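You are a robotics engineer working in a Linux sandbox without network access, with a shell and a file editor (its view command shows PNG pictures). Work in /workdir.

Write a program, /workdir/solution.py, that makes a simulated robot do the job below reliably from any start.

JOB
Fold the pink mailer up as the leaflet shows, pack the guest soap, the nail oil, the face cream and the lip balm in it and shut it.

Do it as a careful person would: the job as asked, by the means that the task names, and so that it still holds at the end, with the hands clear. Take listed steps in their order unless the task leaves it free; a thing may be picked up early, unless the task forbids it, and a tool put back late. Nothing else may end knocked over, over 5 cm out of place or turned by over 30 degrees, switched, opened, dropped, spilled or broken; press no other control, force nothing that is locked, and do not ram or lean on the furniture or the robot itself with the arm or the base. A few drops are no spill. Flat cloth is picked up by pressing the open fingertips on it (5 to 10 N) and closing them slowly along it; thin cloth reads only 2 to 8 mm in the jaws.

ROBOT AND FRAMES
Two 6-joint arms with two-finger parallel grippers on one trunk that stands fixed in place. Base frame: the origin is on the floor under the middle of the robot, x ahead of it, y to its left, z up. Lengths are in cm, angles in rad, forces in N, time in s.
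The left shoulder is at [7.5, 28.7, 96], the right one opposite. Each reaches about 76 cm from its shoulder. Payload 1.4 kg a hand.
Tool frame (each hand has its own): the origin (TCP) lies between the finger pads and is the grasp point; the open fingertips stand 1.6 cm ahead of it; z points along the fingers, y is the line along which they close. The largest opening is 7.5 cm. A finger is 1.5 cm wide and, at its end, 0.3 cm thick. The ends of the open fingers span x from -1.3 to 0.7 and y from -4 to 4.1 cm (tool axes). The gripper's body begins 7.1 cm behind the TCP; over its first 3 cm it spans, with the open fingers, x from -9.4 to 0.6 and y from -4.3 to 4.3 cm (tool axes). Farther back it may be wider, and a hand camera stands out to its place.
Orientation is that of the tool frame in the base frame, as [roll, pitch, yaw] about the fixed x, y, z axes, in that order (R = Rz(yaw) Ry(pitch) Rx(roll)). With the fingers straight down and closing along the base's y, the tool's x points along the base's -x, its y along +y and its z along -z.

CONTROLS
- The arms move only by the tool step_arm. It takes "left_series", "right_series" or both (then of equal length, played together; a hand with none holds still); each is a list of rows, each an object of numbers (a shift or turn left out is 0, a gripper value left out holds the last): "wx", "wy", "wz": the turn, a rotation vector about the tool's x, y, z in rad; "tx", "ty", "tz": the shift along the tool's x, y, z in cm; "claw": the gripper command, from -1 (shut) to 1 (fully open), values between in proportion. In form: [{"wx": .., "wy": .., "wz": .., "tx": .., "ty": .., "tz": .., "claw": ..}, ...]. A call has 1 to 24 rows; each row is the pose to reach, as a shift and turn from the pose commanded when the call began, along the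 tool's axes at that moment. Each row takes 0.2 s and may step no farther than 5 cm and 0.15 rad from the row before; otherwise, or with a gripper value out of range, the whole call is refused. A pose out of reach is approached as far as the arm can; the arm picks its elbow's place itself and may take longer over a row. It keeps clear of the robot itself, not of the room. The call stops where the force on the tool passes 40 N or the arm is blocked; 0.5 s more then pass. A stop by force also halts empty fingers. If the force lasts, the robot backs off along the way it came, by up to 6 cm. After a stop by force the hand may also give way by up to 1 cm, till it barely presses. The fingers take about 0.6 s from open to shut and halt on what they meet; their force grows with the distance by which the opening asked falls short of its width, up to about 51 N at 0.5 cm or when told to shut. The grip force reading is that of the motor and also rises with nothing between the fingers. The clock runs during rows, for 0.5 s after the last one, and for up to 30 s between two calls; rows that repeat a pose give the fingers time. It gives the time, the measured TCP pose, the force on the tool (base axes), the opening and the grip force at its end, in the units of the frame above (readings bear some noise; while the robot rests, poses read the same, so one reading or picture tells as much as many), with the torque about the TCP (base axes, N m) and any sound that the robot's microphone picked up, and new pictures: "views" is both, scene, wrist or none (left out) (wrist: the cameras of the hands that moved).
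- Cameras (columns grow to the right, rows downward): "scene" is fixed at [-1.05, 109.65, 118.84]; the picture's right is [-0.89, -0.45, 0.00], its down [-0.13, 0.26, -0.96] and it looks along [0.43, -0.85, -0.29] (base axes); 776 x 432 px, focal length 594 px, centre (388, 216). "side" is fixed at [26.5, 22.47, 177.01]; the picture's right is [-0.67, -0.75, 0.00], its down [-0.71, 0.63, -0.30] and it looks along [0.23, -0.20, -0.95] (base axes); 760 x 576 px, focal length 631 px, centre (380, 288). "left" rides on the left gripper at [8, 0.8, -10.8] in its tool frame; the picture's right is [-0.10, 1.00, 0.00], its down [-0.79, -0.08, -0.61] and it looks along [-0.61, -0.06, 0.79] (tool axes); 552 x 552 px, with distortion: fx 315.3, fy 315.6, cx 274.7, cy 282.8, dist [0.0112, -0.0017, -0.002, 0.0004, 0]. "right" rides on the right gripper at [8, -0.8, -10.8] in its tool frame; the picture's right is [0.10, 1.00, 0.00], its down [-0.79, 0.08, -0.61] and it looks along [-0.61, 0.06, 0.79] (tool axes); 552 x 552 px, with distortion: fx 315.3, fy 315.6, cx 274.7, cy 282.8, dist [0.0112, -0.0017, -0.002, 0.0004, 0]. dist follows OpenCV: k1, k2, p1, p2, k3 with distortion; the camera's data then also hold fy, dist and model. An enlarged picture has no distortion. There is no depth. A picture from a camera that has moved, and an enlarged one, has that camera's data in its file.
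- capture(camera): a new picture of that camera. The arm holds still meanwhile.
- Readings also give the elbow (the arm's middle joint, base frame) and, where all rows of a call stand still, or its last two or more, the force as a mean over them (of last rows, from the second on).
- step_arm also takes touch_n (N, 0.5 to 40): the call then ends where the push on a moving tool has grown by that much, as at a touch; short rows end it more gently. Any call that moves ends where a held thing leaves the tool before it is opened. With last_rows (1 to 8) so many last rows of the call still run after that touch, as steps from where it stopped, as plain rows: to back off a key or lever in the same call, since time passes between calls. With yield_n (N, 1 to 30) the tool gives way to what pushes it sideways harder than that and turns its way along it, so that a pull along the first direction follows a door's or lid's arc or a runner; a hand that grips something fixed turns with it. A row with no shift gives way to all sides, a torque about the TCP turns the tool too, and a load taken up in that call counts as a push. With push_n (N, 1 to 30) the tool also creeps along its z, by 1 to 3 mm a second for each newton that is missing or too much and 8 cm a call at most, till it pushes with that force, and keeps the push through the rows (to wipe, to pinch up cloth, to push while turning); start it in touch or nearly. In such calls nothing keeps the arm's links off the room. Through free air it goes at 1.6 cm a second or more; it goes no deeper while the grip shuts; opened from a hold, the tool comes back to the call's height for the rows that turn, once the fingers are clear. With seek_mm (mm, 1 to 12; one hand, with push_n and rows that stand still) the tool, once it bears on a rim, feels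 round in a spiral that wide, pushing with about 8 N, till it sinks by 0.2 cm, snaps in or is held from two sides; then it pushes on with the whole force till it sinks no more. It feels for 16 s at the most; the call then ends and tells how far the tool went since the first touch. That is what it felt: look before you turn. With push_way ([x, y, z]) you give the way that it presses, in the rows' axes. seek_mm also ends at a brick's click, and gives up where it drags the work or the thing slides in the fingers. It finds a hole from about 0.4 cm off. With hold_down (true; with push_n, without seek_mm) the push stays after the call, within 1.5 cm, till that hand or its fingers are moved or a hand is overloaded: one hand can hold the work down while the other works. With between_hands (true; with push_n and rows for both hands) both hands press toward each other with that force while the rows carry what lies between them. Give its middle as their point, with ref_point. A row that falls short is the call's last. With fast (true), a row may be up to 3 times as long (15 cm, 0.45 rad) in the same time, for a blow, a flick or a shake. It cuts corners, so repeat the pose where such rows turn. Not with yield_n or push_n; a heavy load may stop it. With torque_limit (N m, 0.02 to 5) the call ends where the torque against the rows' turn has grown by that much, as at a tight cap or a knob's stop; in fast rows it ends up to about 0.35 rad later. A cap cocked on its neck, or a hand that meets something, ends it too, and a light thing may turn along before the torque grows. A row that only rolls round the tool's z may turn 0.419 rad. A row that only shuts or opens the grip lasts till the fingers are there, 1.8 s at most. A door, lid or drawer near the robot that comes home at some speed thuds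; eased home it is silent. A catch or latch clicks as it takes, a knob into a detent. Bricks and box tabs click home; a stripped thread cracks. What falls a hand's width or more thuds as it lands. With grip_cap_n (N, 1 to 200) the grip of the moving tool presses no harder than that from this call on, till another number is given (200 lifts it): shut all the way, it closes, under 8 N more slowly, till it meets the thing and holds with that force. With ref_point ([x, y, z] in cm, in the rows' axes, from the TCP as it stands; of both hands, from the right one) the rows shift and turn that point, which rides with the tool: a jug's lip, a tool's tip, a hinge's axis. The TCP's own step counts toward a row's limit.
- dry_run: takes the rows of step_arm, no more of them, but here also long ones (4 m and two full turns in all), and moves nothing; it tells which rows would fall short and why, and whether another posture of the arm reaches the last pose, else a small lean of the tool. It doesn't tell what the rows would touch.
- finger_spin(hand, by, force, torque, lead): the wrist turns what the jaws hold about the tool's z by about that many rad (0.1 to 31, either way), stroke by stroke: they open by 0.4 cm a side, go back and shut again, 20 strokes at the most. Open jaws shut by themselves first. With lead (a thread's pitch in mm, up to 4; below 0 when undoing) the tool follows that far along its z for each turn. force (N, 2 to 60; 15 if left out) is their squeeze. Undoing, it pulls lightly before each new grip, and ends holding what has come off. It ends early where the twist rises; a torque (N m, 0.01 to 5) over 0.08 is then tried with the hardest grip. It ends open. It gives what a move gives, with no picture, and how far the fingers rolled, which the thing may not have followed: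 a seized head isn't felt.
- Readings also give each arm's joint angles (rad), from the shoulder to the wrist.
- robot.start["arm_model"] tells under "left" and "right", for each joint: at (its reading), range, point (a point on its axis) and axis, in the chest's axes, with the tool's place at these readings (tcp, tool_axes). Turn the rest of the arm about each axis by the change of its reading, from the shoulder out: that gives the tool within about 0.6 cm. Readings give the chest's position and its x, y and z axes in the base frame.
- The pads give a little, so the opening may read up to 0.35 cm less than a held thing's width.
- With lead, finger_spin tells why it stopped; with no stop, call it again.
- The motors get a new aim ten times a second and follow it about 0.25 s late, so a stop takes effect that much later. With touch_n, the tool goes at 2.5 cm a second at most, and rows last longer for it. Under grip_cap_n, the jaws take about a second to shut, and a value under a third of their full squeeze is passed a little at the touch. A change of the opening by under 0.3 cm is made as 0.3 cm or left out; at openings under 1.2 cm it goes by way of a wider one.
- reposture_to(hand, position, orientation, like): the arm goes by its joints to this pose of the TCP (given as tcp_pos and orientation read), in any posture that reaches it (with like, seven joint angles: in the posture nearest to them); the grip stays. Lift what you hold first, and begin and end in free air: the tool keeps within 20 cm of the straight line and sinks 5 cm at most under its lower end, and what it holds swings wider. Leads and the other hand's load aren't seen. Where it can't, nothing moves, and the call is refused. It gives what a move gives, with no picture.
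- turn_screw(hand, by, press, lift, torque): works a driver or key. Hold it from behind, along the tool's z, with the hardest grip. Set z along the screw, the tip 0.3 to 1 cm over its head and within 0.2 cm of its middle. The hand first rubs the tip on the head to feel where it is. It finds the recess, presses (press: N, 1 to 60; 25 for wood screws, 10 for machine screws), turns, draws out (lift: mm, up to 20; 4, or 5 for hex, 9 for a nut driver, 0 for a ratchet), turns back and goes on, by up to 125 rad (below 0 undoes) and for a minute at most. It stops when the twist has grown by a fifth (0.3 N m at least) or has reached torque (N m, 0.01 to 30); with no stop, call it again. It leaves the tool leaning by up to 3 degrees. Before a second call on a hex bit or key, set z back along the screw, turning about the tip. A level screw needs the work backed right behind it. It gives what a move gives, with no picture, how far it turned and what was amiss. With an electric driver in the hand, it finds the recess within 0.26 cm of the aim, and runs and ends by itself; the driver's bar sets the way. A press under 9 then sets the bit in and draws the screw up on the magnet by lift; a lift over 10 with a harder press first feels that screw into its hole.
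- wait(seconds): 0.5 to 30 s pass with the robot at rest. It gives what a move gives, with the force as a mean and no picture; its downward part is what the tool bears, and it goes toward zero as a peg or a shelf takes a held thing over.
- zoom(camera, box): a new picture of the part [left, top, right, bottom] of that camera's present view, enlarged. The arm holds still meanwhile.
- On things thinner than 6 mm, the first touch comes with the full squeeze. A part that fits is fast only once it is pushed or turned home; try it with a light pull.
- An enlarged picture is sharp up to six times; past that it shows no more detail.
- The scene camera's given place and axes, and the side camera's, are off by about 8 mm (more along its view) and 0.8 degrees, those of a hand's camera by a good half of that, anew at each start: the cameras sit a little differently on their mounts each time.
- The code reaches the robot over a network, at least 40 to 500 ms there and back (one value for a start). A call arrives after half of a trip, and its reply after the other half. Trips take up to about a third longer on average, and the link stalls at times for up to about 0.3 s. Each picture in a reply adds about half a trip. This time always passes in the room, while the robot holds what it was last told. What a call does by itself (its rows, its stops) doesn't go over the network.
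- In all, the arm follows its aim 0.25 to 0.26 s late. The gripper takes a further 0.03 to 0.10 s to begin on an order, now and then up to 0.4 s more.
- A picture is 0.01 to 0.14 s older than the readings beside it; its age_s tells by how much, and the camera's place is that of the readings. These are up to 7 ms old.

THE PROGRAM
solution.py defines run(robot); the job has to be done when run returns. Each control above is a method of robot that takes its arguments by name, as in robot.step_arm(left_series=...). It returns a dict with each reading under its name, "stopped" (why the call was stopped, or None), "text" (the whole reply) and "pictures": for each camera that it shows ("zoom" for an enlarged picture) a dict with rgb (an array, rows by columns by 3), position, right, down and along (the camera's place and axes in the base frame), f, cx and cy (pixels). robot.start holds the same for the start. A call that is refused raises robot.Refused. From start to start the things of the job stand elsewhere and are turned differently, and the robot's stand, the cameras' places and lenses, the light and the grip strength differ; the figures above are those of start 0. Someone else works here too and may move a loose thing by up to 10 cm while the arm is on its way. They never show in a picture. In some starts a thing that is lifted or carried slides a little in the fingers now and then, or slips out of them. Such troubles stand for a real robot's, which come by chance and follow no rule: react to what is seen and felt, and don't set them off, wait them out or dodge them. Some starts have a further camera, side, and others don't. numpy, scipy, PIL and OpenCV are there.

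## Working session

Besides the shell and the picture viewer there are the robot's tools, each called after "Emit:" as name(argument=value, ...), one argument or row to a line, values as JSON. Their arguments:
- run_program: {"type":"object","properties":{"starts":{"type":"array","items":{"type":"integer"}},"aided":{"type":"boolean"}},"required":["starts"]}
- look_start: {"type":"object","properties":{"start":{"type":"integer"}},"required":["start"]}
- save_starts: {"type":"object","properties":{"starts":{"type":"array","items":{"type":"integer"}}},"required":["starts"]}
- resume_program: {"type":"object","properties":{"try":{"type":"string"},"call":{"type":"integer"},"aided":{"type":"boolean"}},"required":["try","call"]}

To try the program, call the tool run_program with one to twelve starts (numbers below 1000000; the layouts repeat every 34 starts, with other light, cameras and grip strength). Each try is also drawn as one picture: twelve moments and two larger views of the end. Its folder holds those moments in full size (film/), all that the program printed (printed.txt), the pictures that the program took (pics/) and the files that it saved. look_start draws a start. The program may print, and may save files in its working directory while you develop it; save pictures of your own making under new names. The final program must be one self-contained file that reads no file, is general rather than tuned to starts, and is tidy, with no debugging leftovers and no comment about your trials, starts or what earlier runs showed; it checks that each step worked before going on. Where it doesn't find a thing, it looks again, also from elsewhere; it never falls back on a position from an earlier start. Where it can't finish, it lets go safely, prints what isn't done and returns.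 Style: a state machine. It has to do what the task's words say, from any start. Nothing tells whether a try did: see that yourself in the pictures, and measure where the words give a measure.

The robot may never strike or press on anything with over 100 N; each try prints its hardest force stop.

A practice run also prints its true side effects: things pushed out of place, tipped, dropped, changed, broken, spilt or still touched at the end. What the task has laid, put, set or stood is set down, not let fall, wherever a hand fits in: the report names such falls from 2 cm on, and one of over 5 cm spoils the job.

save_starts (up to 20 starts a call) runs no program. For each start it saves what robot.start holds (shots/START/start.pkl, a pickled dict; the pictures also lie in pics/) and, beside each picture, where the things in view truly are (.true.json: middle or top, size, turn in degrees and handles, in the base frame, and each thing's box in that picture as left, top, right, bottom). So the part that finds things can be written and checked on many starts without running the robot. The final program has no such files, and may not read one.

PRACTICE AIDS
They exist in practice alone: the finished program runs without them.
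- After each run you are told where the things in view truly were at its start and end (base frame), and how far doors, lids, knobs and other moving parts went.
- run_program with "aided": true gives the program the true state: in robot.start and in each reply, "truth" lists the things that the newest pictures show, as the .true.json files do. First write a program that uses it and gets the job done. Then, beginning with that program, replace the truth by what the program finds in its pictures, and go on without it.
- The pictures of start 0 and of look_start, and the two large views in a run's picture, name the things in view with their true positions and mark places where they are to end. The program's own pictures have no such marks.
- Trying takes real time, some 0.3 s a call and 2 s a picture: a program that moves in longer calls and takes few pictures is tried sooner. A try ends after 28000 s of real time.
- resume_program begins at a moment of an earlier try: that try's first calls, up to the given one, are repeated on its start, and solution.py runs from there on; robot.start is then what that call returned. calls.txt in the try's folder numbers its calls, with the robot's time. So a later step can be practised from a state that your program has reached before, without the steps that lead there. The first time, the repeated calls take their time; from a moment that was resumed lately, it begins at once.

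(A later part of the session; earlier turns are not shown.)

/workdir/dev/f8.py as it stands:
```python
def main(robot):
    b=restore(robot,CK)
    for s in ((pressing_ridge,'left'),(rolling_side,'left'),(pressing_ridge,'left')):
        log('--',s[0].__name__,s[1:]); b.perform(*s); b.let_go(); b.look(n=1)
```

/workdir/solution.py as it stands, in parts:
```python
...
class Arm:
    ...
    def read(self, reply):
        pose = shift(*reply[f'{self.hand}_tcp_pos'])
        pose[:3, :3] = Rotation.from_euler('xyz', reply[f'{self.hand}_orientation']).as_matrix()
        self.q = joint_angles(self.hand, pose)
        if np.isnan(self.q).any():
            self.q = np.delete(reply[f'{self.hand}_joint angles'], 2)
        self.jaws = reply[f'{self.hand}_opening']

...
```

```bash
cd /workdir && cat src/h_bench.py src/g_plan.py dev/x.py rs.sh lg.sh mk.sh
```

```text
# ---------------------------------------------------------------- working on the mailer

PARKED = {'left': np.array([-0.7, -0.25, 1.7, 1.3, np.pi / 2, 0]), 'right': np.array([-0.2, -0.25, 1.7, 1.3, np.pi / 2, 0])}


class Bench:
    """Carries out strokes on the mailer and keeps track of it."""

    def __init__(self, rig):
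        self.rig = rig
        self.mailer = None
        self.holder, self.held, self.leaving = None, None, None

    def rows(self, hand, poses, openings, forces):
        q = self.rig.arms[hand].model.joints(poses)
        q = q + yielding(hand, q, forces)
        return np.c_[q, np.broadcast_to(openings, len(q))]

    def follow(self, hand, poses, openings, forces=np.zeros((1, 3))):
        """Moves a hand along poses at which it pushes with these forces; a hand that holds the card braces against them."""
        paths = {hand: self.rows(hand, poses, openings, forces)}
        if self.holder == OTHER[hand] and np.abs(forces).max() > 0:
            pose, opening, force = (part[-1:] for part in self.held)
            paths[self.holder] = self.rows(self.holder, pose, opening, force - 0.7 * sliding(forces))
        self.rig.play(paths)

    def park(self, hand):
        if self.holder == hand:
            self.let_go()
        if np.abs(self.rig.arms[hand].aim - PARKED[hand]).max() > 0.01:
            self.rig.travel(hand, PARKED[hand], mailer=self.mailer)

    def approach(self, hand, poses, openings, park=True):
        """Brings a hand to the first of these poses, with the other hand out of the way of them all."""
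        arm, other = self.rig.arms[hand], self.rig.arms[OTHER[hand]]
        q = arm.model.joints(poses)
        if park and self.holder is None and gap_between(arm_balls(arm.model, q, openings), other.balls()).min() < 6:
            self.park(other.hand)
        self.rig.travel(hand, q[0], np.ravel(openings)[0], self.mailer)

    def reach(self, stroke, hand, way):
        self.approach(hand, self.mailer.pose @ np.array([key.pose[way] for key in stroke.keys]),
                      np.array([key.opening[way] for key in stroke.keys]))

    def placed(self, legs):
        """The poses, openings and forces of legs of a stroke, in the robot's frame."""
        poses, openings, forces = map(np.concatenate, zip(*legs))
        return self.mailer.pose @ poses, openings, forces @ self.mailer.pose[:3, :3].T

    def let_go(self):
        hand, self.holder = self.holder, None
        if hand is not None:
            self.follow(hand, *self.leaving)

    def back_off(self, hand):
        """Takes a hand out of the mailer, along its fingers, from wherever a move has ended."""
        arm = self.rig.arms[hand]
        opening = min(arm.jaws + 2, WIDE) if arm.jaws < 1.5 else arm.jaws
        rows = self.rows(hand, arm.pose @ shift(z=-np.r_[0, 0, 0, 0:8]), opening, 0 * EZ)
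        rows = rows[np.logical_and.accumulate(joint_room(rows[:, :6]) > 0)]
        if len(rows):
            with contextlib.suppress(Trouble):
                self.rig.play({hand: rows})

    def make(self, stroke, plan):
        self.let_go()
        if plan.hold is not None:
            self.work(plan.hold[0], OTHER[plan.hand], plan.hold[1])
        else:
            self.park(OTHER[plan.hand])
        self.work(stroke, plan.hand, plan.way)

    def work(self, stroke, hand, way):
        self.reach(stroke, hand, way)
        try:
            self.play(stroke, hand, way)
        except Trouble:
            self.back_off(hand)
            self.let_go()
            raise

    def assist(self, design, *details):
        """Makes a stroke, if it can, while the holding hand stays where it is."""
        stroke, hand = design(self.mailer, self.rig.random, *details), OTHER[self.holder]
        way = Planner(self.rig, stroke).beside(hand)
        if way is not None:
            self.work(stroke, hand, way)

    def play(self, stroke, hand, way):
        """Goes through a stroke's keys, up to its pause; at steered ones, the hand is led on by as much as it lags."""
        legs, lead, last_lead = [], np.zeros(3), np.zeros(3)
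        last = stroke.pause or len(stroke.keys) - 1
        for k, key in enumerate(stroke.keys[1:last + 1], 1):
            legs.append(stroke.leg(way, k))
            held = stroke.keys[min(k + 1, last)].held
            if k == last or held != key.held or key.dwell or key.steered:
                poses, openings, forces = self.placed(legs)
                lead = lead * key.steered
                leads = np.linspace(last_lead, lead, len(legs[0][0]) + 1)[np.minimum(np.arange(len(poses)) + 1, len(legs[0][0]))]
                self.follow(hand, shift(*leads.T) @ poses, openings, forces)
                self.mailer, legs, last_lead = key.shape.changed(place=self.mailer.place, lying=key.shape.lying), [], lead
            if key.dwell or key.steered:
                lag = self.lag(hand, poses[-1], forces[-1])
                lead = capped(lead + 0.7 * lag * key.steered, 2.0)
                if key.dwell > 3 and lag @ unit(forces[-1]) > 0.2:
                    last_lead = lead = last_lead + min(lag @ unit(forces[-1]), 1.2) * unit(forces[-1])
                    self.follow(hand, shift(*lead) @ poses[-1:], openings[-1:], forces[-1:])
                if key.dwell >= 1:
                    self.rig.wait(key.dwell - 0.5)
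            if held != key.held:
                self.park(OTHER[hand])
        if stroke.pause:
            if self.holder is not None:
                self.park(self.holder)
            self.holder, self.held = hand, (shift(*last_lead) @ poses, openings, forces)
            self.leaving = self.placed([stroke.leg(way, k) for k in range(last + 1, len(stroke.keys))])

    def lag(self, hand, pose, force):
        """How far a hand is short of a pose; it must have met the card about there."""
        lag = tip_of(pose) - tip_of(self.rig.arms[hand].loaded_pose(force))
        if np.linalg.norm(lag) > 2.5 or lag @ unit(force) < -1.6:
            raise Trouble(f'the {hand} hand has lost the card')
        return lag

    def slide_paths(self, goal):
        """Series of places over which the mailer gets to a goal without meeting anything."""
        room, start = self.rig.room, self.mailer.place
        allowed = room.conflicts(self.mailer, start)
        for attempt in range(200):
            stops = start + np.r_[0, np.sort(self.rig.random.random(2)), 1][:, None] * (goal - start)
            stops[1:3] += self.rig.random.normal([-5, 3, 0], [4, 6, 0.1], (2, 3)) * min(attempt / 30, 1)
            size = np.linalg.norm(np.diff(stops, axis=0) * [1, 1, 20], axis=1)
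            path = subdivided(stops, np.ceil(size / 1.5))
            if (room.conflicts(self.mailer, path) <= (allowed + 2) * (np.arange(len(path)) < 3)).all():
                yield path

    def slides(self, goals):
        """Paths to the goals, best first, and then paths that go only part of the way."""
        for share, goal in itertools.product((1.0, 0.55, 0.3), goals[:6]):
            for path in itertools.islice(self.slide_paths(goal), 3):
                yield np.r_[[self.mailer.place], path[:int(np.ceil(share * len(path)))]]

    def carry(self, goals):
        """Takes the mailer by its front wall toward one of the goals."""
        self.let_go()
        stroke = taking_front(self.mailer, self.rig.random).leave()
        planner = Planner(self.rig, stroke)
        for path in self.slides(goals):
            places, clear, grips = shift(z=0.3) @ on_table(path), planner.poses[:, :1], planner.poses[:, 2:3]
            poses = np.concatenate([places[0] @ clear, places[::3] @ grips, places[-1] @ clear], 1)
            choices = []
            for hand, arm in self.rig.arms.items():
                q = arm.model.joints(poses)
                balls = arm_balls(arm.model, q, 3.5)
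                card = self.mailer.distance(apply(self.mailer.pose @ inv(places[::3]), balls[:, 1:-1])) - BALL_RADII
                gaps = np.minimum(planner.room_gaps(balls).min(1), card[..., BEHIND_TIP >= 20].min((1, 2)))
                scores = worth([ease(q).min(1) / 0.2, gaps / 1.5, 1.5 - np.abs(np.diff(q, axis=1)).max((1, 2))]) + planner.merits
                choices.append((scores.max(), hand, scores.argmax()))
            score, hand, row = max(choices)
            if np.isfinite(score):
                way, leaving, stroke.keys = planner.ways[row], stroke.keys[2:], stroke.keys[:3]
                self.park(OTHER[hand])
                self.approach(hand, poses[row], 3.5)
                self.play(stroke, hand, way)
                self.follow(hand, places @ grips[row], 0.0)
                self.mailer, stroke.keys = self.mailer.changed(place=path[-1]), leaving
                self.play(stroke, hand, way)
                return True
        return False

    def _draggers(self, hand, path, count=300):
        """Ways for shut fingertips to ride on the flat blank along a path: their scores, points, poses and balls."""
        rig, model = self.rig, self.rig.arms[hand].model
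        points = rig.random.permutation(FACE_POINT[cdist(FACE_POINT, RIM_POINT[RIM_CUT]).min(1) > 2])[:count] + CARD * EZ
        points = points[self.mailer.distance(apply(self.mailer.pose, points)) < 0.3]
        tips = np.swapaxes(apply(on_table(path), points), 0, 1)
        bearing = np.arctan2(tips[..., 1] - 30 * SIDE[hand], tips[..., 0] - 6) / DEG
        pitch = rig.random.uniform(-25, 5, (len(points), 1)) - np.clip(np.hypot(tips[..., 1] - 30 * SIDE[hand], tips[..., 0] - 6).max(1, keepdims=True) - 44, 0, 8)
        poses = hand_pose(tips.reshape(-1, 3), bearing.ravel(), 0, np.broadcast_to(pitch, bearing.shape).ravel()).reshape(*bearing.shape, 4, 4)
        q = model.joints(poses)
        balls = arm_balls(model, q, 0.0)
        card = self.mailer.distance(apply(self.mailer.pose @ inv(on_table(path)), balls)) - BALL_RADII
        room = np.minimum(np.where(BEHIND_TIP < 6, 9, np.minimum(card, rig.room.gaps(balls))).min(-1), body_gap(balls)).min(1)
        scores = worth([ease(q, 0.7).min(1) / 0.2, room / 1.5, (rig.room.depth[grid_cells(tips)].min(1) - 1.5) / 2])
        return [part[np.isfinite(scores)][:60] for part in (scores, points, poses, balls)]

    def drag(self, goals):
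        """Both hands press lightly on the flat blank and slide it toward one of the goals."""
        self.let_go()
        for path in self.slides(goals):
            left, right = (self._draggers(hand, path) for hand in SIDE)
            scores = left[0][:, None] + right[0] + worth([(cdist(left[1], right[1]) - 12) / 12])
            for i, j in np.transpose(np.unravel_index(np.argsort(-scores, None), scores.shape))[:300]:
                if np.isfinite(scores[i, j]) and all(gap_between(a, b) > 3 for a, b in zip(left[3][i], right[3][j])):
                    self._slide({'left': left[2][i], 'right': right[2][j]})
                    self.mailer = self.mailer.changed(place=path[-1])
                    return True
        return False

    def _slide(self, tracks):
        paths = {}
        for hand, track in tracks.items():
            self.approach(hand, shift(z=3) @ track[:1], 0.0, park=hand == 'left')
            pull = 3.3 * unit(np.gradient(track[:, :3, 3], axis=0)) - 5 * EZ
            landing = shift(z=[2, 1.2, 0.6, 0.2, 0, 0, 0])
            pressing = np.outer([0, 0, 0, 0, 0, 2.5, 5], -EZ)
            q = self.rig.arms[hand].model.joints(np.r_[landing @ track[0], track, landing[::-1] @ track[-1], [shift(z=3.5) @ track[-1]]])
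            paths[hand] = np.c_[q + yielding(hand, q, np.r_[pressing, pull, pressing[::-1], [0 * EZ]]), np.zeros(len(q))]
        self.rig.play(paths)

    def perform(self, design, *details):
        """Makes a stroke, after moving the mailer if the hands cannot work well where it is."""
        for least in (-0.9, -1.2, -1.6, -np.inf, -np.inf):
            stroke = design(self.mailer, self.rig.random, *details)
            planner = Planner(self.rig, stroke)
            plan = planner.plan(self.mailer.place)
            if plan is None or plan.score < least:
                goals = [other.place for other in planner.other_places() if plan is None or other.score > plan.score + 0.4]
                if goals and (self.mailer['front'] > 45 and self.carry(goals) or self.drag(goals)):
                    self.look()
                    continue
            if plan is not None:
                return self.make(stroke, plan)
        raise Trouble('the hands cannot get at the mailer')


# ---------------------------------------------------------------- planning

HOLD_TWIST = 13.0  # N cm that a hold bears for each cm between its fingers


def sliding(forces):
    """What is left of pushes on the card after the friction that they cause themselves."""
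    level = forces * [1, 1, 0]
    return unit(level) * np.maximum(np.linalg.norm(level, axis=-1) + 0.4 * np.minimum(forces[..., 2], 0), 0)[..., None]


def worth(margins):
    """Rates margins that are scaled so that 1 is plenty; any that is used up rules a choice out."""
    margins = np.nan_to_num(np.array(np.broadcast_arrays(*margins)), nan=-1.0)
    return np.where(margins.min(0) > 0, -(np.maximum(1 - margins, 0)**2).sum(0), -np.inf)


@dataclasses.dataclass
class Plan:
    """A hand and a way for a stroke, and the stroke and way with which the other hand holds the card."""
    score: float
    place: np.ndarray
    hand: str
    way: int
    hold: tuple


class Planner:
    """Chooses among the ways of one stroke, wherever the mailer lies."""

    def __init__(self, rig, stroke):
        self.rig, self.stroke, self.held = rig, stroke, stroke.keys[0].held
        merits = worth([stroke.gaps / 1.2]) - stroke.costs
        self.ways = np.argsort(-merits)[:min(np.isfinite(merits).sum(), 3000)]
        self.merits = merits[self.ways]
        self.poses, self.openings, self.forces = (
            np.stack([getattr(key, part)[self.ways] for key in stroke.keys], 1) for part in ('pose', 'opening', 'force'))

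    def hold(self):
        return self.stroke.holding()

    def room_gaps(self, balls):
        """Gaps to the room and the robot; the fingers may touch the bare table."""
        gaps = self.rig.room.gaps(balls)
        touching = (gaps >= balls[..., 2] - BALL_RADII - TABLE - 0.01) & (gaps > -0.1) & (BEHIND_TIP < 6)
        return np.minimum(np.where(touching, 9.0, gaps).min(-1), body_gap(balls))

    def wrist_gaps(self, balls, place, keys):
        """Gaps between the card and the wrist or forearm, which are given for each of these keys."""
        behind = (BEHIND_TIP >= 20) & (BEHIND_TIP <= 30)
        balls = apply(self.stroke.mailer.pose @ inv(on_table(place)), balls[..., behind, :])
        return np.min([(key.shape.distance(balls[:, k]) - BALL_RADII[behind]).min(1) for k, key in enumerate(keys)], 0) + 0.5

    def _workers(self, hand, place, most):
        """The best ways for a hand on its own: their scores, numbers and balls."""
        model, count = self.rig.arms[hand].model, len(self.stroke.keys)
        rows = np.arange(len(self.ways))
        for key in (0, -1, count // 3, 2 * count // 3):
            rows = rows[ease(model.joints(on_table(place) @ self.poses[rows, key])) > 0.04]
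        rows = rows[:20 * most]
        q = model.joints(on_table(place) @ self.poses[rows])
        told = q + yielding(hand, q, self.forces[rows] @ on_table(place)[:3, :3].T)
        room = np.minimum(ease(q), joint_room(told) + 0.03).min(1)
        good = (room > 0.04) & (np.abs(np.diff(q, axis=1)).max((1, 2)) < 1.5)
        rows, room = rows[good], room[good]
        balls, told = (arm_balls(model, angles[good], self.openings[rows]) for angles in (q, told))
        gaps = np.min([self.room_gaps(balls).min(1), body_gap(told).min(1), self.wrist_gaps(balls, place, self.stroke.keys)], 0)
        scores = worth([room / 0.2, gaps / 1.5]) + self.merits[rows]
        held = [key.held for key in self.stroke.keys]
        return [(scores[k], rows[k], np.r_[balls[k, held], told[k, held]]) for k in np.argsort(-scores)[:most] if np.isfinite(scores[k])]

    def _holders(self, hand, place, most):
        """Holds that a hand can take on its own: their scores, ways and balls."""
        model, first, last = self.rig.arms[hand].model, self.hold.keys[0], self.hold.keys[self.hold.pause]
        ways = np.flatnonzero(self.hold.gaps > 0.3)[:3000]
        above, poses = on_table(place) @ first.pose[ways], on_table(place) @ last.pose[ways]
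        room = np.minimum(*(ease(model.joints(ends), 0.6) for ends in (above, shift(z=-3) @ poses)))
        rows = np.flatnonzero((room > 0.02) & (self.rig.room.depth[grid_cells(poses[:, :3, 3])] > 1 + last.opening[ways] / 2))
        rows = rows[np.argsort(-np.minimum(room[rows], 0.2), kind='stable')[:most]]
        ways, q = ways[rows], model.joints(poses[rows])
        told, openings = q + yielding(hand, q, last.force[ways]), last.opening[ways]
        balls, room = arm_balls(model, q, openings), np.fmin(room[rows], joint_room(told))
        keys = self.stroke.keys[::2]
        gaps = np.minimum(self.hold.gaps[ways], self.wrist_gaps(np.repeat(balls[:, None], len(keys), 1), place, keys))
        margins = [room / 0.2, self.room_gaps(balls) / 1.5, gaps / 2.0, (body_gap(arm_balls(model, told, openings)) - 0.5) / 2.5]
        return worth(margins) - self.hold.costs[ways], ways, balls

    def plan(self, place, effort=12):
        """The best plan with the mailer at a place, or None."""
        best = None
        for hand in SIDE:
            workers = self._workers(hand, place, effort)
            if workers and self.held:
                hold_scores, holds, hold_balls = self._holders(OTHER[hand], place, 25 * effort)
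                poses, openings = (getattr(self.hold.keys[self.hold.pause], part)[holds] for part in ('pose', 'opening'))
                if not np.isfinite(hold_scores).any():
                    continue
            for score, row, balls in workers:
                hold = None
                if best is not None and score < best.score:
                    break
                if self.held:
                    levers = self.poses[row, :, :3, 3] - poses[:, None, :3, 3]
                    strain = np.abs(np.cross(levers, sliding(self.forces[row]))[..., 2]).max(1) / (HOLD_TWIST * np.maximum(openings, 2))
                    scores = hold_scores + 0.6 * worth([1 - strain])
                    scores[gap_between(hold_balls, balls[len(balls) // 2]) < 1.5] = -np.inf
                    free = np.isfinite(scores)
                    scores[free] += worth([(gap_between(hold_balls[free], balls) - 1.5) / 3])
                    score, hold = score + scores.max(), (self.hold, holds[scores.argmax()])
                if np.isfinite(score) and (best is None or score > best.score):
                    best = Plan(score, place, hand, self.ways[row], hold)
        return best

    def beside(self, hand):
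        """The best way for a hand while the other one stays where it is, or None."""
        other = self.rig.arms[OTHER[hand]].balls()
        score, row = max(((score + worth([(gap_between(other, balls) - 1.5) / 3]), row)
                          for score, row, balls in self._workers(hand, self.stroke.mailer.place, 60)), default=(-np.inf, 0))
        return self.ways[row] if np.isfinite(score) else None

    def other_places(self, wanted=8):
        """Plans with the mailer moved to where there is room for it, the best first."""
        mailer, random, room = self.stroke.mailer, self.rig.random, self.rig.room
        places = random.uniform([24, -4, -130 * DEG], [54, 36, 150 * DEG], (5000, 3))
        places = places[room.conflicts(mailer, places, 3, 1.0) == 0]
        costs = (np.abs(places[:, 2] - mailer.place[2]) / 5 + np.abs(places[:, 2] - 20 * DEG) / 8
                 + np.linalg.norm(places[:, :2] - mailer.place[:2], axis=1) / 150
                 + np.linalg.norm(places[:, :2] - [34, 4], axis=1) / 80)
        plans = []
        for k in np.argsort(costs + random.uniform(0, 0.3, len(costs)))[:500]:
            plan = self.plan(places[k], 4)
            if plan is not None:
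                plans.append((plan.score - costs[k], plan))
                if sum(plan.score > -0.6 for _, plan in plans) + len(plans) / 5 > wanted:
                    break
        return [plan for _, plan in sorted(plans, key=lambda entry: -entry[0])]

import traceback, time, base64, zlib
def calibrate(rig, cal, hand, count):
    arm=rig.arms[hand]; views=[]
    target=apply(on_table(cal.places[-1]),np.array([[5.,0,0]]))[0]
    for far in (32,38,45,55,70):
        q=rig.viewpoints(hand,target,(far-10,far))
        if len(q)>200: break
    chosen=[arm.aim]
    for k in range(count):
        d=np.linalg.norm((q[:,None]-np.array(chosen))*[1,1,1,1,1,.6],axis=2).min(1); chosen.append(q[d.argmax()])
    chosen=chosen[1:]
    while chosen:
        g=chosen.pop(int(np.argmin([np.abs(c-arm.aim).max() for c in chosen])))
        rig.travel(hand,g,WIDE,margin=3); arm.lags.append((arm.told-arm.q)*arm.way)
        v=rig.view(hand); ok=cal.add(v); views.append(v)
        log(' ',hand,ok,round(cal.misfit),pp(cal.places[-1]),'track',(arm.pose-arm.aimed_pose)[:3,3])
    return views
def full_truth(b): return sum((zoom(b.rig.robot,c,b.mailer.pose[:3,3]+[0,0,5],60).get('truth') or [] for c in ['scene','side'][:1+b.side]),[])
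def tip_force(a):
    M=np.array([yielding(a.hand,a.q,e) for e in np.eye(3)]).T; w=1/np.array([.3,.6,.5,.4,.4,.4])
    return np.linalg.lstsq(np.r_[M*w[:,None],.0005*np.eye(3)],np.r_[(a.aim-a.q)*w,0,0,0],rcond=None)[0]
def checkpoint(b,tag):
    d=dict(arms={h:{k:(v if k not in('model','balance') else v.__dict__) for k,v in a.__dict__.items()} for h,a in b.rig.arms.items()},room={k:v.astype(np.float16) if k!='free' else v for k,v in b.rig.room.__dict__.items() if k!='near'},mailer=b.mailer.__dict__,holder=b.holder,held=b.held,leaving=b.leaving,off=b.off,clicks=b.rig.clicks,side=b.side)
    open(f'ck{b.rig.robot.n:03d}.txt','w').write(base64.b85encode(zlib.compress(pickle.dumps(d))).decode()); log('CHECKPOINT',b.rig.robot.n,tag)
def restore(robot,txt):
    d=min((pickle.loads(zlib.decompress(base64.b85decode(t))) for t in txt[:1 if Spy.twin else 99]),key=lambda d:sum(np.abs(x['q']-np.delete(robot.start[h+'_joint angles'],2)).sum() for h,x in d['arms'].items())); rig=Rig.__new__(Rig); rig.robot=Spy(robot); rig.random=np.random.default_rng(1); rig.reply=robot.start; rig.arms={}; rig.carrying=False; rig.clicks=d.get('clicks',0)
    for h,x in d['arms'].items():
        a=rig.arms[h]=Arm.__new__(Arm); a.__dict__.update(x); a.model=ArmModel(h,None); a.model.__dict__.update(x['model']); a.balance=WhiteBalance(); a.balance.__dict__.update(x['balance']); a.read(robot.start)
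    rig.room=Room(); rig.room.__dict__.update(d['room']); rig.room.set_heights(np.where(rig.room.depth<0,-5,rig.room.heights))
    b=DevBench(rig); b.mailer=Mailer(d['mailer']['place'],d['mailer']['angles']); b.holder=d['holder']; b.held=d['held']; b.leaving=d.get('leaving') or (b.holder and [np.concatenate(p)[-2::-1] for p in zip(*d['held'])]); b.off=d['off']; b.side=d['side']; return b
class DevBench(Bench):
    def make(b,st,p):
        log(plan_text(st,p),'call',b.rig.robot.n); Bench.make(b,st,p)
    def follow(b,hand,poses,openings,forces=np.zeros((1,3))):
        Bench.follow(b,hand,poses,openings,forces)
        if not getattr(b,'watch',1): return
        r=b.rig.robot; rep=b.rig.reply; tip=(poses[-1]@[0,0,TIP,1])[:3]; T=zoom(r,'scene',(tip+b.mailer.pose[:3,3]+[0,0,4])/2,44)['truth']; T=T+(r.capture(camera=hand)['truth'] if getattr(b,'watch',1)>1 and not Spy.twin else []); z=[t['centre'][2]-74 for t in T if t['name']=='pink mailer']
        log('     ',r.n,hand[0],pp(true_place(T)),brief(true_angles(T)),'err',np.round(((b.rig.arms[hand].pose@[0,0,TIP,1])[:3]-tip)@b.mailer.pose[:3,:3],1),'F',np.round(tip_force(b.rig.arms[hand])@b.mailer.pose[:3,:3],1),'jaw',round(rep[hand+'_opening'],2),*[l for l in rep['text'].split('\n') if 'sound' in l.lower() or 'click' in l.lower()])
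    def let_go(b):
        w=getattr(b,'watch',1); b.watch=0; Bench.let_go(b); b.watch=w
    def look(b,tag='',n=2):
        rig=b.rig; T=full_truth(b); p=true_place(T); A=true_angles(T)
        if p is not None: P=b.off@on_table(p); p=np.array([*P[:2,3],np.arctan2(P[1,0],P[0,0])])
        b.mailer=m=b.mailer.changed(A,p); hand='right' if b.holder=='left' else 'left'; arm=rig.arms[hand]; views=[]; t=apply(m.pose,np.array([[2.,0,4]]))[0]
        for far in (36,45,60):
            q=rig.viewpoints(hand,t,(far-10,far),m)
            if len(q)>30: break
        for k in range(n):
            q=rig.random.permutation(q); rig.travel(hand,q[np.argmin(np.abs(q[:6]-arm.aim).max(1))],WIDE,m); views.append(rig.view(hand)); pickle.dump(m.__dict__,open(f'true{rig.robot.n:03d}.pkl','wb'))
        A={**true_angles(rig.robot.truth),**A}; m=m.changed(A)
        f,sd=refine(m,views,np.r_[.5,.5,2*DEG,[3*DEG]*17],(5,3,3,2))
        log(f'{rig.robot.t:.0f}s',tag,'true',pp(p),brief(A),'| est',brief({k:f[k] for k in NAMES if k not in A}),'\n     fit',pp(f.place-m.place),brief({k:f[k]-m[k] for k in A}))
        b.mailer=m.changed({k:f[k] for k in NAMES[1:] if k not in A},f.place); checkpoint(b,tag)
def setup(robot):
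    robot=Spy(robot); rig=Rig(robot); cal=Calibration({h:a.model for h,a in rig.arms.items()}); p0=true_place(robot.truth)
    views=[rig.view(h,robot.start['pictures'][h]) for h in SIDE]; cal.add(views[0])
    rig.travel('right',PARKED['right']); views+=calibrate(rig,cal,'left',7)
    for t in ((55,-15),(66,18),(48,52),(30,22)):
        t=np.array([*t,TABLE]); q=rig.viewpoints('left',t,(35,60)); c=rig.arms['left'].model.camera(q)[:,:3,3]
        rig.travel('left',q[np.argmax(unit(c-t)[:,2]+c[:,2]/100-.1*np.abs(q-rig.arms['left'].aim).max(1))],margin=3); views.append(rig.view('left')); cal.add(views[-1])
    rig.travel('left',PARKED['left']); views+=calibrate(rig,cal,'right',8)
    for v in views: v.pose=rig.arms[v.hand].model.camera(v.q,v.way)
    b=DevBench(rig); b.mailer=Mailer(cal.places[-1]); rig.room.survey(views,b.mailer); b.off=b.mailer.pose@inv(on_table(p0)); b.side='side' in robot.start['pictures']
    log('true',pp(p0),'est',pp(b.mailer.place),'edge',-rig.room.depth[0,70]); checkpoint(b,'calibrated'); return b
def run(robot):
    try: main(robot)
    except Exception: log(traceback.format_exc()); print(traceback.format_exc()[-300:])
#!/bin/bash
# ./rs.sh "RUN:CALL RUN:CALL" file...   builds a solution.py that resumes from one of these checkpoints
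cd /workdir; L=$1; shift; ./mk.sh dev/x.py "$@"; echo "CK=[" >> solution.py
for k in $L; do echo "r'''$(cat runs/${k%:*}/ck$(printf %03d ${k#*:}).txt)'''," >> solution.py; done; echo "]" >> solution.py
#!/bin/bash
cd /workdir; N=$(ls runs | tail -1 | cut -c1-3); for d in runs/${1:-$N}_*; do echo "== $d"; grep -v "track\|  fit\|^    [ ~^]*$\|^  File" $d/log.txt | cut -c1-190; done
#!/bin/bash
cd /workdir; cat src/[a-j]_*.py dev/dbg.py "$@" > solution.py
```

Emit:
run_program(
  starts=[],
)

```text
refused: 1 to 12 whole numbers below 1000000
```

```bash
cd /workdir && ./rs.sh "048_start18:82" dev/f8.py && python -c "import ast;ast.parse(open('solution.py').read())" && cat src/b_box.py src/e_rig.py
```

```text
# ---------------------------------------------------------------- the mailer

CARD = 0.3
HALF_DEPTH, HALF_WIDTH = 5.68, 9.33
WALLS, FLAP = ('front', 'back'), ('outer', 'top', 'inner')
YIELD = np.array([0.8, 1.1, 0])  # N cm at which each cm of a crease along u or v gives way


def _arc(u, v, radius, first, last, count):
    return [(u + radius * np.cos(a), v + radius * np.sin(a)) for a in np.linspace(first, last, count) * DEG]


def _both_halves(half):
    return half + [(u, -v) for u, v in half[::-1] if abs(v) > 1e-6]


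def _make_panels():
    """For each panel of the flat blank: its parent, a point and the axis of its crease, and its outline."""
    panels = {
        'base': (None, (0, 0), (1, 0), _both_halves([(-5.68, 9.33), (5.68, 9.33)])),
        'front': ('base', (-5.68, 0), (0, 1),
                  _both_halves([(-5.68, 9.0), (-11.43, 9.0)] + _arc(-11.43, 0, 1.05, 90, 0, 4))),
        'back': ('base', (5.68, 0), (0, -1), _both_halves([(5.68, 9.0), (11.4, 9.0)])),
        'lid': ('back', (11.4, 0), (0, -1), _both_halves([(11.4, 8.2), (22.3, 8.2)])),
        'tuck': ('lid', (22.3, 0), (0, -1), _both_halves([(22.3, 7.73)] + _arc(25.25, 5.53, 2.2, 90, 0, 5)))}
    ear = [(6.0, 9.0), (6.0, 13.75), (6.4, 14.22), (9.65, 14.22), (11.05, 11.7), (11.25, 9.0)]
    wing = [(11.65, 8.2), (12.1, 9.65), (13.0, 10.85), (14.4, 12.0), (16.25, 13.07), (19.93, 13.07), (21.65, 8.2)]
    for side, s in SIDE.items():
        for name, parent, crease, outline in (
                ('front ear', 'front', 9.0, [(-u, v) for u, v in ear]),
                ('back ear', 'back', 9.0, ear),
                ('outer', 'base', 9.33, [(-5.78, 9.33), (5.78, 9.33), (5.78, 15.15), (-5.78, 15.15)]),
                ('top', f'{side} outer', 15.15, [(-5.38, 15.15), (5.38, 15.15), (5.35, 15.85), (-5.35, 15.85)]),
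                ('inner', f'{side} top', 15.85, [(-5.35, 15.85), (5.35, 15.85), (5.05, 21.37), (4.0, 21.37), (3.8, 21.7),
                                                (2.1, 21.7), (1.9, 21.37), (-1.9, 21.37), (-2.1, 21.7), (-3.8, 21.7),
                                                (-4.0, 21.37), (-5.05, 21.37)]),
                ('wing', 'lid', 8.2, wing)):
            panels[f'{side} {name}'] = (parent, (0, s * crease), (s, 0), [(u, s * v) for u, v in outline])
    return panels


PANELS = _make_panels()
NAMES = list(PANELS)
PARENT = [NAMES.index(p[0]) if p[0] else -1 for p in PANELS.values()]
CREASE_AT = np.array([(*p[1], 0.0) for p in PANELS.values()])
CREASE_AXIS = np.array([(*p[2], 0.0) for p in PANELS.values()])
OUTLINES = [np.array([(u, v, 0.0) for u, v in p[3]]) for p in PANELS.values()]
CREASE_MOMENT = {name: np.ptp(outline[np.abs((outline - at) @ np.cross(axis, EZ)) < 0.01] @ (axis * YIELD))
                 for name, outline, at, axis in list(zip(NAMES, OUTLINES, CREASE_AT, CREASE_AXIS))[1:]}
HULLS = [ConvexHull(outline[:, :2]).equations for outline in OUTLINES]


def _ancestry():
    """[i, j] tells whether panel i moves with the crease of panel j."""
    moves = np.eye(len(NAMES), dtype=bool)
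    for i in range(1, len(NAMES)):
        moves[i] |= moves[PARENT[i]]
    return moves


def _panel_chart():
    chart = np.full((1000, 1000), 255, np.uint8)
    for i, outline in enumerate(OUTLINES):
        cv2.fillPoly(chart, [np.round((outline[:, :2] + [15, 25]) * 320).astype(np.int32)], i, shift=4)
    return chart


MOVES_WITH = _ancestry()
PANEL_CHART = _panel_chart()


def panel_at(points):
    """The number of the panel at these points of the flat blank; 255 off it."""
    cell = np.clip(np.nan_to_num((points[..., :2] + [15, 25]) * 20 + 0.5), 0, 999).astype(int)
    return PANEL_CHART[cell[..., 1], cell[..., 0]]


def _rim_samples(spacing=0.5):
    """Points along all outlines: their panel, place, outward direction, and whether they lie on a cut edge."""
    rows = []
    for i, outline in enumerate(OUTLINES):
        ends = np.roll(outline, -1, 0)
        winding = np.sign(np.cross(outline, ends)[:, 2].sum())
        for a, b in zip(outline, ends):
            count = int(np.linalg.norm(b - a) / spacing)
            outward = winding * np.cross(unit(b - a), EZ)
            rows += [(i, a + (b - a) * (k + 0.5) / count, outward) for k in range(count)]
    panel, point, outward = map(np.array, zip(*rows))
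    return panel, point, outward, panel_at(point + 0.12 * outward) == 255


def _face_samples():
    points = np.array([(u, v, 0.0) for u in np.arange(-11.3, 28) for v in np.arange(-21.0, 22)])
    panel = panel_at(points)
    return np.r_[panel[panel != 255], RIM_PANEL[RIM_CUT]], np.r_[points[panel != 255], RIM_POINT[RIM_CUT]]


RIM_PANEL, RIM_POINT, RIM_OUT, RIM_CUT = _rim_samples()
FACE_PANEL, FACE_POINT = _face_samples()


class Mailer:
    """The mailer's place (x, y, yaw), its creases' angles (in degrees when indexed) and the panel that it lies on."""

    def __init__(self, place, angles=None, lying='base'):
        self.place = np.array(place, float)
        self.lying = lying
        self.angles = np.zeros(len(NAMES)) if angles is None else np.array(angles, float)

    def __getitem__(self, name):
        return self.angles[NAMES.index(name)] / DEG

    def rolled(self, side):
        return self[f'{side} outer'] > 80 and sum(self[f'{side} {part}'] for part in FLAP) > 258

    def changed(self, angles=(), place=None, lying='base'):
        other = Mailer(self.place if place is None else place, self.angles, lying)
        for name, angle in dict(angles).items():
            other.angles[NAMES.index(name)] = angle * DEG
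        return other

    @property
    def pose(self):
        return on_table(self.place)

    def frames(self):
        """For each panel, the pose that takes it from the flat blank to where it is."""
        folds = np.tile(np.eye(4), (len(NAMES), 1, 1))
        folds[:, :3, :3] = Rotation.from_rotvec(CREASE_AXIS * self.angles[:, None]).as_matrix()
        folds[:, :3, 3] = CREASE_AT - np.einsum('nij,nj->ni', folds[:, :3, :3], CREASE_AT)
        for i in range(1, len(NAMES)):
            folds[i] = folds[PARENT[i]] @ folds[i]
        return self.pose @ shift(z=CARD / 2) @ inv(folds[NAMES.index(self.lying)]) @ folds

    def frame(self, name):
        """One panel's pose in the mailer's own frame."""
        return inv(self.pose) @ self.frames()[NAMES.index(name)]

    def points(self):
        """Points all over the card."""
        return apply(self.frames()[FACE_PANEL], FACE_POINT[:, None])[:, 0]

    def distance(self, points, panels=NAMES):
        """How far points are from the card."""
        flat = np.ascontiguousarray(points.reshape(-1, 3).T, np.float32)
        nearest = np.full(flat.shape[1], np.inf, np.float32)
        for name, back, hull in zip(NAMES, inv(self.frames()), HULLS):
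            if name in panels:
                planes = np.r_[back[2:3], hull @ back[[0, 1, 3]]].astype(np.float32)
                beyond = planes[:, :3] @ flat + planes[:, 3:]
                nearest = np.minimum(nearest, beyond[0]**2 + np.maximum(beyond[1:].max(0), 0)**2)
        return np.sqrt(nearest).reshape(points.shape[:-1]) - CARD / 2

    def by_crease(self, name, along, radius, angle=None, behind=0.0):
        """A point of the mailer's frame on a panel folded to an angle, or so far behind its outer face."""
        i = NAMES.index(name)
        shape = self if angle is None else self.changed({name: angle})
        flat = CREASE_AT[i] + np.multiply.outer(along, np.abs(CREASE_AXIS[i])) + radius * np.cross(EZ, CREASE_AXIS[i])
        return apply(inv(self.pose) @ shape.frames()[i], np.atleast_2d(flat - (behind + CARD / 2) * EZ))


# ---------------------------------------------------------------- moving

class Arm:
    """One arm's model and what it was last told."""

    def __init__(self, hand, start):
        self.hand = hand
        self.read(start)
        picture = start['pictures'][hand]
        camera = shift(*picture['position'])
        camera[:3, :3] = Rotation.from_matrix(np.array([picture[k] for k in ('right', 'down', 'along')]).T).as_matrix()
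        self.model = ArmModel(hand, inv(tool_pose(hand, self.q)) @ camera)
        self.balance = WhiteBalance()
        self.lags = [np.array([0.25, 0.84, 0.49, 0.55, 0.46, 0.44]) * DEG]
        self.opening = self.jaws
        self.forget_aim()

    def read(self, reply):
        pose = shift(*reply[f'{self.hand}_tcp_pos'])
        pose[:3, :3] = Rotation.from_euler('xyz', reply[f'{self.hand}_orientation']).as_matrix()
        self.q = joint_angles(self.hand, pose)
        if np.isnan(self.q).any():
            self.q = np.delete(reply[f'{self.hand}_joint angles'], 2)
        self.jaws = reply[f'{self.hand}_opening']

    def forget_aim(self):
        self.aim, self.told, self.way, self.adrift = self.q, self.q, np.zeros(6), True

    @property
    def pose(self):
        return self.model.tool(self.q, self.way)

    def loaded_pose(self, force):
        return self.model.tool(self.q - UNREAD_GIVE * yielding(self.hand, self.q, force), self.way)

    @property
    def aimed_pose(self):
        return self.model.tool(self.aim)

    def balls(self):
        return arm_balls(self.model, self.q, self.jaws)

    def orders(self, path):
        """The angles to ask for along a path: each joint is led by as much as its friction holds it back."""
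        lead = np.median(self.lags, 0) - self.model.errors[ArmModel.BACKLASH]
        orders = []
        for q in path:
            self.way = np.where(np.abs(q - self.aim) > 2e-4, np.sign(q - self.aim), self.way)
            self.aim = q
            orders.append(np.clip(q + lead * self.way, JOINT_LOW + 0.01, JOINT_HIGH - 0.01))
        return np.array(orders)


def strides(poses):
    """The shift and the turn from each pose to the next."""
    six = as_six(inv(poses[:-1]) @ poses[1:])
    return np.linalg.norm(six[:, :3], axis=1), np.linalg.norm(six[:, 3:], axis=1)


def subdivided(rows, counts):
    """The rows after the first, with each step cut into so many equal ones."""
    return np.concatenate([np.linspace(a, b, int(n) + 1)[1:] for a, b, n in zip(rows[:-1], rows[1:], counts)])


class Rig:
    """Moves the arms along true poses and takes views."""

    def __init__(self, robot):
        self.robot = robot
        self.arms = {hand: Arm(hand, robot.start) for hand in SIDE}
        self.room = Room()
        self.random = np.random.default_rng(0)
        self.reply = robot.start
        self.carrying, self.clicks = False, 0

    def note(self, reply):
        self.reply = reply
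        self.clicks += sum(line.count('click') for line in reply['text'].splitlines() if line.startswith('heard'))
        for arm in self.arms.values():
            arm.read(reply)

    def view(self, hand, picture=None):
        arm = self.arms[hand]
        picture = picture or self.robot.capture(camera=hand)['pictures'][hand]
        balls = np.r_[np.c_[arm.balls(), BALL_RADII + 0.35][BEHIND_TIP < 10],
                      np.c_[self.arms[OTHER[hand]].balls(), BALL_RADII + 0.5]]
        return View(picture, arm.balance, hand, arm.q, arm.way, arm.model.camera(arm.q, arm.way), balls)

    def wait(self, seconds):
        self.note(self.robot.wait(seconds=float(seconds)))

    def play(self, paths):
        """Runs paths of rows (six joint angles and the opening), one for each hand that moves."""
        length, orders = max(len(path) for path in paths.values()), {}
        for hand, path in paths.items():
            path = np.asarray(path)[np.minimum(np.arange(length), len(path) - 1)]
            if joint_room(path[:, :6]).min() < -0.03:
                raise Trouble(f'the {hand} arm cannot reach')
            orders[hand] = np.c_[self.arms[hand].orders(path[:, :6]), path[:, 6]]
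        orders = {hand: orders.get(hand, np.tile([*arm.told, arm.opening], (length, 1))) for hand, arm in self.arms.items()}
        while any(len(rows) for rows in orders.values()):
            orders = self.step(orders)

    def step(self, orders):
        """Makes one call out of the first of these orders and returns those that are left."""
        orders = {hand: np.r_[[[*self.arms[hand].told, self.arms[hand].opening]], rows] for hand, rows in orders.items()}
        far, turned = np.max([strides(tool_pose(hand, rows[:, :6])) for hand, rows in orders.items()], 0)
        orders = {hand: subdivided(rows, np.ceil(np.maximum(far / 4.6, turned / 0.14) + 1e-6)) for hand, rows in orders.items()}
        series, done = {}, 24
        for hand, rows in orders.items():
            arm, rows = self.arms[hand], rows[:done]
            moves = as_six(inv(tool_pose(hand, arm.told)) @ tool_pose(hand, rows[:, :6]))
            claws = np.clip(2 * rows[:, 6] / WIDE - 1, -1, 1)
            series[f'{hand}_series'] = [dict(zip(('tx', 'ty', 'tz', 'wx', 'wy', 'wz', 'claw'), map(float, row)))
                                        for row in np.c_[moves, claws]]
            arm.told, arm.opening = rows[-1, :6], rows[-1, 6]
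        self.note(self.robot.step_arm(**series))
        if self.reply['stopped'] or 'hand out of reach' in self.reply['text']:
            lost_touch = re.search(r'row (\d+).*held thing left', self.reply['stopped'] or '')
            if self.carrying or not lost_touch:
                for arm in self.arms.values():
                    arm.forget_aim()
                raise Trouble(f'a move was cut short: {self.reply["stopped"] or "out of reach"}')
            done = int(lost_touch[1]) - 1
            for arm in self.arms.values():
                arm.told = arm.q
        return {hand: rows[done:] for hand, rows in orders.items()}

    def clearance(self, hand, q, opening, mailer=None):
        """For each posture, the smallest gap to the room, the other arm and the card."""
        balls = arm_balls(self.arms[hand].model, q, opening)
        gap = np.min([self.room.gaps(balls).min(-1), body_gap(balls), gap_between(balls, self.arms[OTHER[hand]].balls()) - 1.5], 0)
        if mailer is not None:
            gap = np.minimum(gap, (mailer.distance(balls) - BALL_RADII).min(-1))
        return gap

    def detour(self, hand, ends, size):
        """Random postures between two ends: the hand draws back from each, and swings out by about this much."""
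        model = self.arms[hand].model
        up, back = self.random.uniform(0, [[8], [10]], (2, 2)) * self.random.integers(0, 2, (2, 2))
        drawn = shift(z=up) @ model.tool(ends) @ shift(z=-back)
        near = model.joints(drawn)
        far = model.joints(shift(*size * (self.random.normal(0, 6, (2, 3)) + [-5, 3 * SIDE[hand], 7]).T) @ drawn)
        far = far + self.random.uniform(0, 0.4) * (far[::-1] - far) * self.random.integers(0, 2, (2, 1))
        vias = np.r_[near[:1], far, near[1:]]
        return np.r_[ends[:1], np.clip(vias[np.isfinite(vias).all(1)], JOINT_LOW + 0.06, JOINT_HIGH - 0.06), ends[1:]]

    def route(self, hand, goal, opening, mailer=None, margin=1.5):
        """A path of joint angles through free air to the goal."""
        if joint_room(goal) < 0:
            raise Trouble(f'the {hand} arm cannot reach')
        ends = np.array([self.arms[hand].aim, goal])
        end_gaps = self.clearance(hand, ends, opening, mailer)
        best, shortest, attempts = None, np.inf, 1500
        for attempt in itertools.takewhile(lambda count: count < attempts, itertools.count()):
            stops = self.detour(hand, ends, self.random.uniform(0, min(0.4 + attempt / 40, 1.8))) if attempt else ends
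            fine = np.r_[stops[:1], subdivided(stops, [12] * (len(stops) - 1))]
            far, turned = strides(tool_pose(hand, fine))
            time = np.r_[0, np.cumsum(np.maximum(far / 3.0, turned / 0.11) + 1e-6)]
            if time[-1] < shortest:
                ticks = np.linspace(0, time[-1], 2 * int(np.ceil(time[-1])) + 1)
                path = np.array([np.interp(ticks, time, column) for column in fine.T]).T
                needed = np.minimum(margin, np.minimum(end_gaps[0] + 0.3 * ticks, end_gaps[1] + 0.3 * ticks[::-1]) - 0.3)
                if (self.clearance(hand, path, opening, mailer) >= needed).all():
                    best, shortest, attempts = path[2::2], time[-1], min(attempts, attempt + 25 * bool(attempt))
        if best is None:
            raise Trouble(f'the {hand} arm finds no free way')
        return best

    def travel(self, hand, goal, opening=None, mailer=None, margin=1.5):
        opening = self.arms[hand].opening if opening is None else opening
        path = self.route(hand, goal, opening, mailer, margin)
        path = np.r_[path, path[-1:]]
        self.play({hand: np.c_[path, np.full(len(path), opening)]})
        self.anchor(hand)

    def anchor(self, hand):
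        """Rows count from the pose last commanded; after one fell short, that pose is set anew."""
        arm = self.arms[hand]
        if arm.adrift:
            pose = tool_pose(hand, arm.told)
            with contextlib.suppress(self.robot.Refused):
                self.note(self.robot.reposture_to(
                    hand=hand, position=pose[:3, 3].tolist(), like=np.insert(arm.told, 2, 0).tolist(),
                    orientation=Rotation.from_matrix(pose[:3, :3]).as_euler('xyz').tolist()))
                arm.adrift = False

    def viewpoints(self, hand, target, distances, mailer=None, margin=4.0, count=1500):
        """Free postures from which the hand's camera sees the target over the fingers."""
        model = self.arms[hand].model
        bearing = np.arctan2(target[1] - 30 * SIDE[hand], target[0] - 6)
        pitch, lean, roll = self.random.uniform([-60, -40, -100], [25, 40, 100], (count, 3)).T * DEG
        tools = turn(EZ, bearing) @ turn(EY, pitch) @ turn(EX, lean) @ turn(EZ, roll) @ DOWN
        sight = self.random.uniform(*distances, (count, 1)) * unit(np.array([0, -0.25, 1]))
        aimed = apply(tools @ model.camera_mount, sight[:, None])[:, 0]
        q = model.joints(shift(*(target - aimed).T) @ tools)
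        q = q[ease(q) > 0.1]
        return q[self.clearance(hand, q, WIDE, mailer) > margin]
```

Emit:
resume_program(
  try="048_start18",
  call=440,
  aided=true,
)

```text
start 18: the program ran to its end; ended at 1027 s after 58 calls; force stops 0; side effects: none; picture: runs/049_start18/film.png
truly, at the start (base frame, cm): pink mailer middle [33.6, 25.7, 74.1], turned -81.0 degrees; guest soap middle [31.3, -7.9, 75.6], turned 0.0 degrees; pink mailer inside top [34.0, 25.8, 74.3], turned -81.0 degrees; nail oil middle [39.7, -17.9, 75.8], turned 0.0 degrees; face cream middle [40.0, -7.9, 75.9], turned 0.0 degrees; lip balm middle [31.0, -17.9, 75.4], turned 0.0 degrees; pink mailer right outer wall middle [35.5, 13.6, 74.1], turned to -0.0 degrees (shut 90.0, open 0.0); pink mailer right wall top middle [36.1, 10.4, 74.1], turned to 0.0 degrees (shut 90.0, open 0.0); pink mailer right back ear middle [43.7, 15.7, 74.1], turned to 0.0 degrees (shut 90.0, open 0.0); pink mailer right front ear middle [27.1, 13.0, 74.1], turned to -0.0 degrees (shut 90.0, open 0.0); pink mailer back wall middle [42.1, 27.1, 74.1], turned to -0.0 degrees (shut 90.0, open 0.0); pink mailer front wall middle [25.2, 24.4, 74.1], turned to 0.0 degrees (shut 90.0, open 0.0); gift goods board middle [35.5, -12.9, 74.3], turned 0.0 degrees; pink mailer right inner wall middle [36.6, 7.3, 74.1], turned to 0.0 degrees (shut 90.0, open 0.0); pink mailer right lid wing middle [52.1, 18.2, 74.1], turned to 0.0 degrees (shut 90.0, open 0.0); pink mailer lid middle [50.3, 28.4, 74.1], turned to -0.0 degrees (shut 90.0, open 0.0)
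truly, at the end (base frame, cm): pink mailer middle [49.4, 10.7, 74.1], turned -102.0 degrees; guest soap middle [31.3, -7.9, 75.6], turned 0.0 degrees; pink mailer inside top [49.8, 10.7, 74.3], turned -102.0 degrees; nail oil middle [39.7, -17.9, 75.8], turned 0.0 degrees; face cream middle [40.0, -7.9, 75.9], turned 0.0 degrees; lip balm middle [31.0, -17.9, 75.4], turned 0.0 degrees; pink mailer right wall top middle [47.6, 1.9, 79.9], turned to 93.4 degrees (shut 90.0, open 0.0); pink mailer right inner wall middle [47.7, 2.3, 77.1], turned to 85.9 degrees (shut 90.0, open 0.0); pink mailer right outer wall middle [47.5, 1.6, 77.1], turned to 89.5 degrees (shut 90.0, open 0.0); pink mailer left wall top middle [51.3, 19.6, 79.9], turned to 93.6 degrees (shut 90.0, open 0.0); pink mailer front wall middle [44.0, 11.9, 77.0], turned to 91.3 degrees (shut 90.0, open 0.0); pink mailer left lid wing middle [56.8, 19.7, 85.5], turned to 12.2 degrees (shut 90.0, open 0.0); pink mailer left front ear middle [48.3, 20.2, 76.9], turned to 89.5 degrees (shut 90.0, open 0.0); pink mailer left outer wall middle [51.4, 19.9, 77.1], turned to 89.5 degrees (shut 90.0, open 0.0); pink mailer right back ear middle [50.7, 1.3, 76.9], turned to 89.5 degrees (shut 90.0, open 0.0); pink mailer left inner wall middle [51.2, 19.2, 77.1], turned to 85.7 degrees (shut 90.0, open 0.0)
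truly, parts that move: pink mailer right outer wall turns from 90 (shut) to 0 (open) degrees: -0 at the start, -0 to 90.3 on the way, 89.5 at the end; pink mailer right wall top turns from 90 (shut) to 0 (open) degrees: 0 at the start, 0 to 94.6 on the way, 93.4 at the end; pink mailer right back ear turns from 90 (shut) to 0 (open) degrees: 0 at the start, 0 to 89.5 on the way, 89.5 at the end; pink mailer right front ear turns from 90 (shut) to 0 (open) degrees: -0 at the start, -0 to 89.8 on the way, 89.5 at the end; pink mailer back wall turns from 90 (shut) to 0 (open) degrees: -0 at the start, -0 to 90.3 on the way, 89.4 at the end; pink mailer front wall turns from 90 (shut) to 0 (open) degrees: 0 at the start, 0 to 91.3 on the way, 91.3 at the end; pink mailer right inner wall turns from 90 (shut) to 0 (open) degrees: 0 at the start, 0 to 104.4 on the way, 85.9 at the end; pink mailer right lid wing turns from 90 (shut) to 0 (open) degrees: 0 at the start, 0 to 0 on the way, 0 at the end
```

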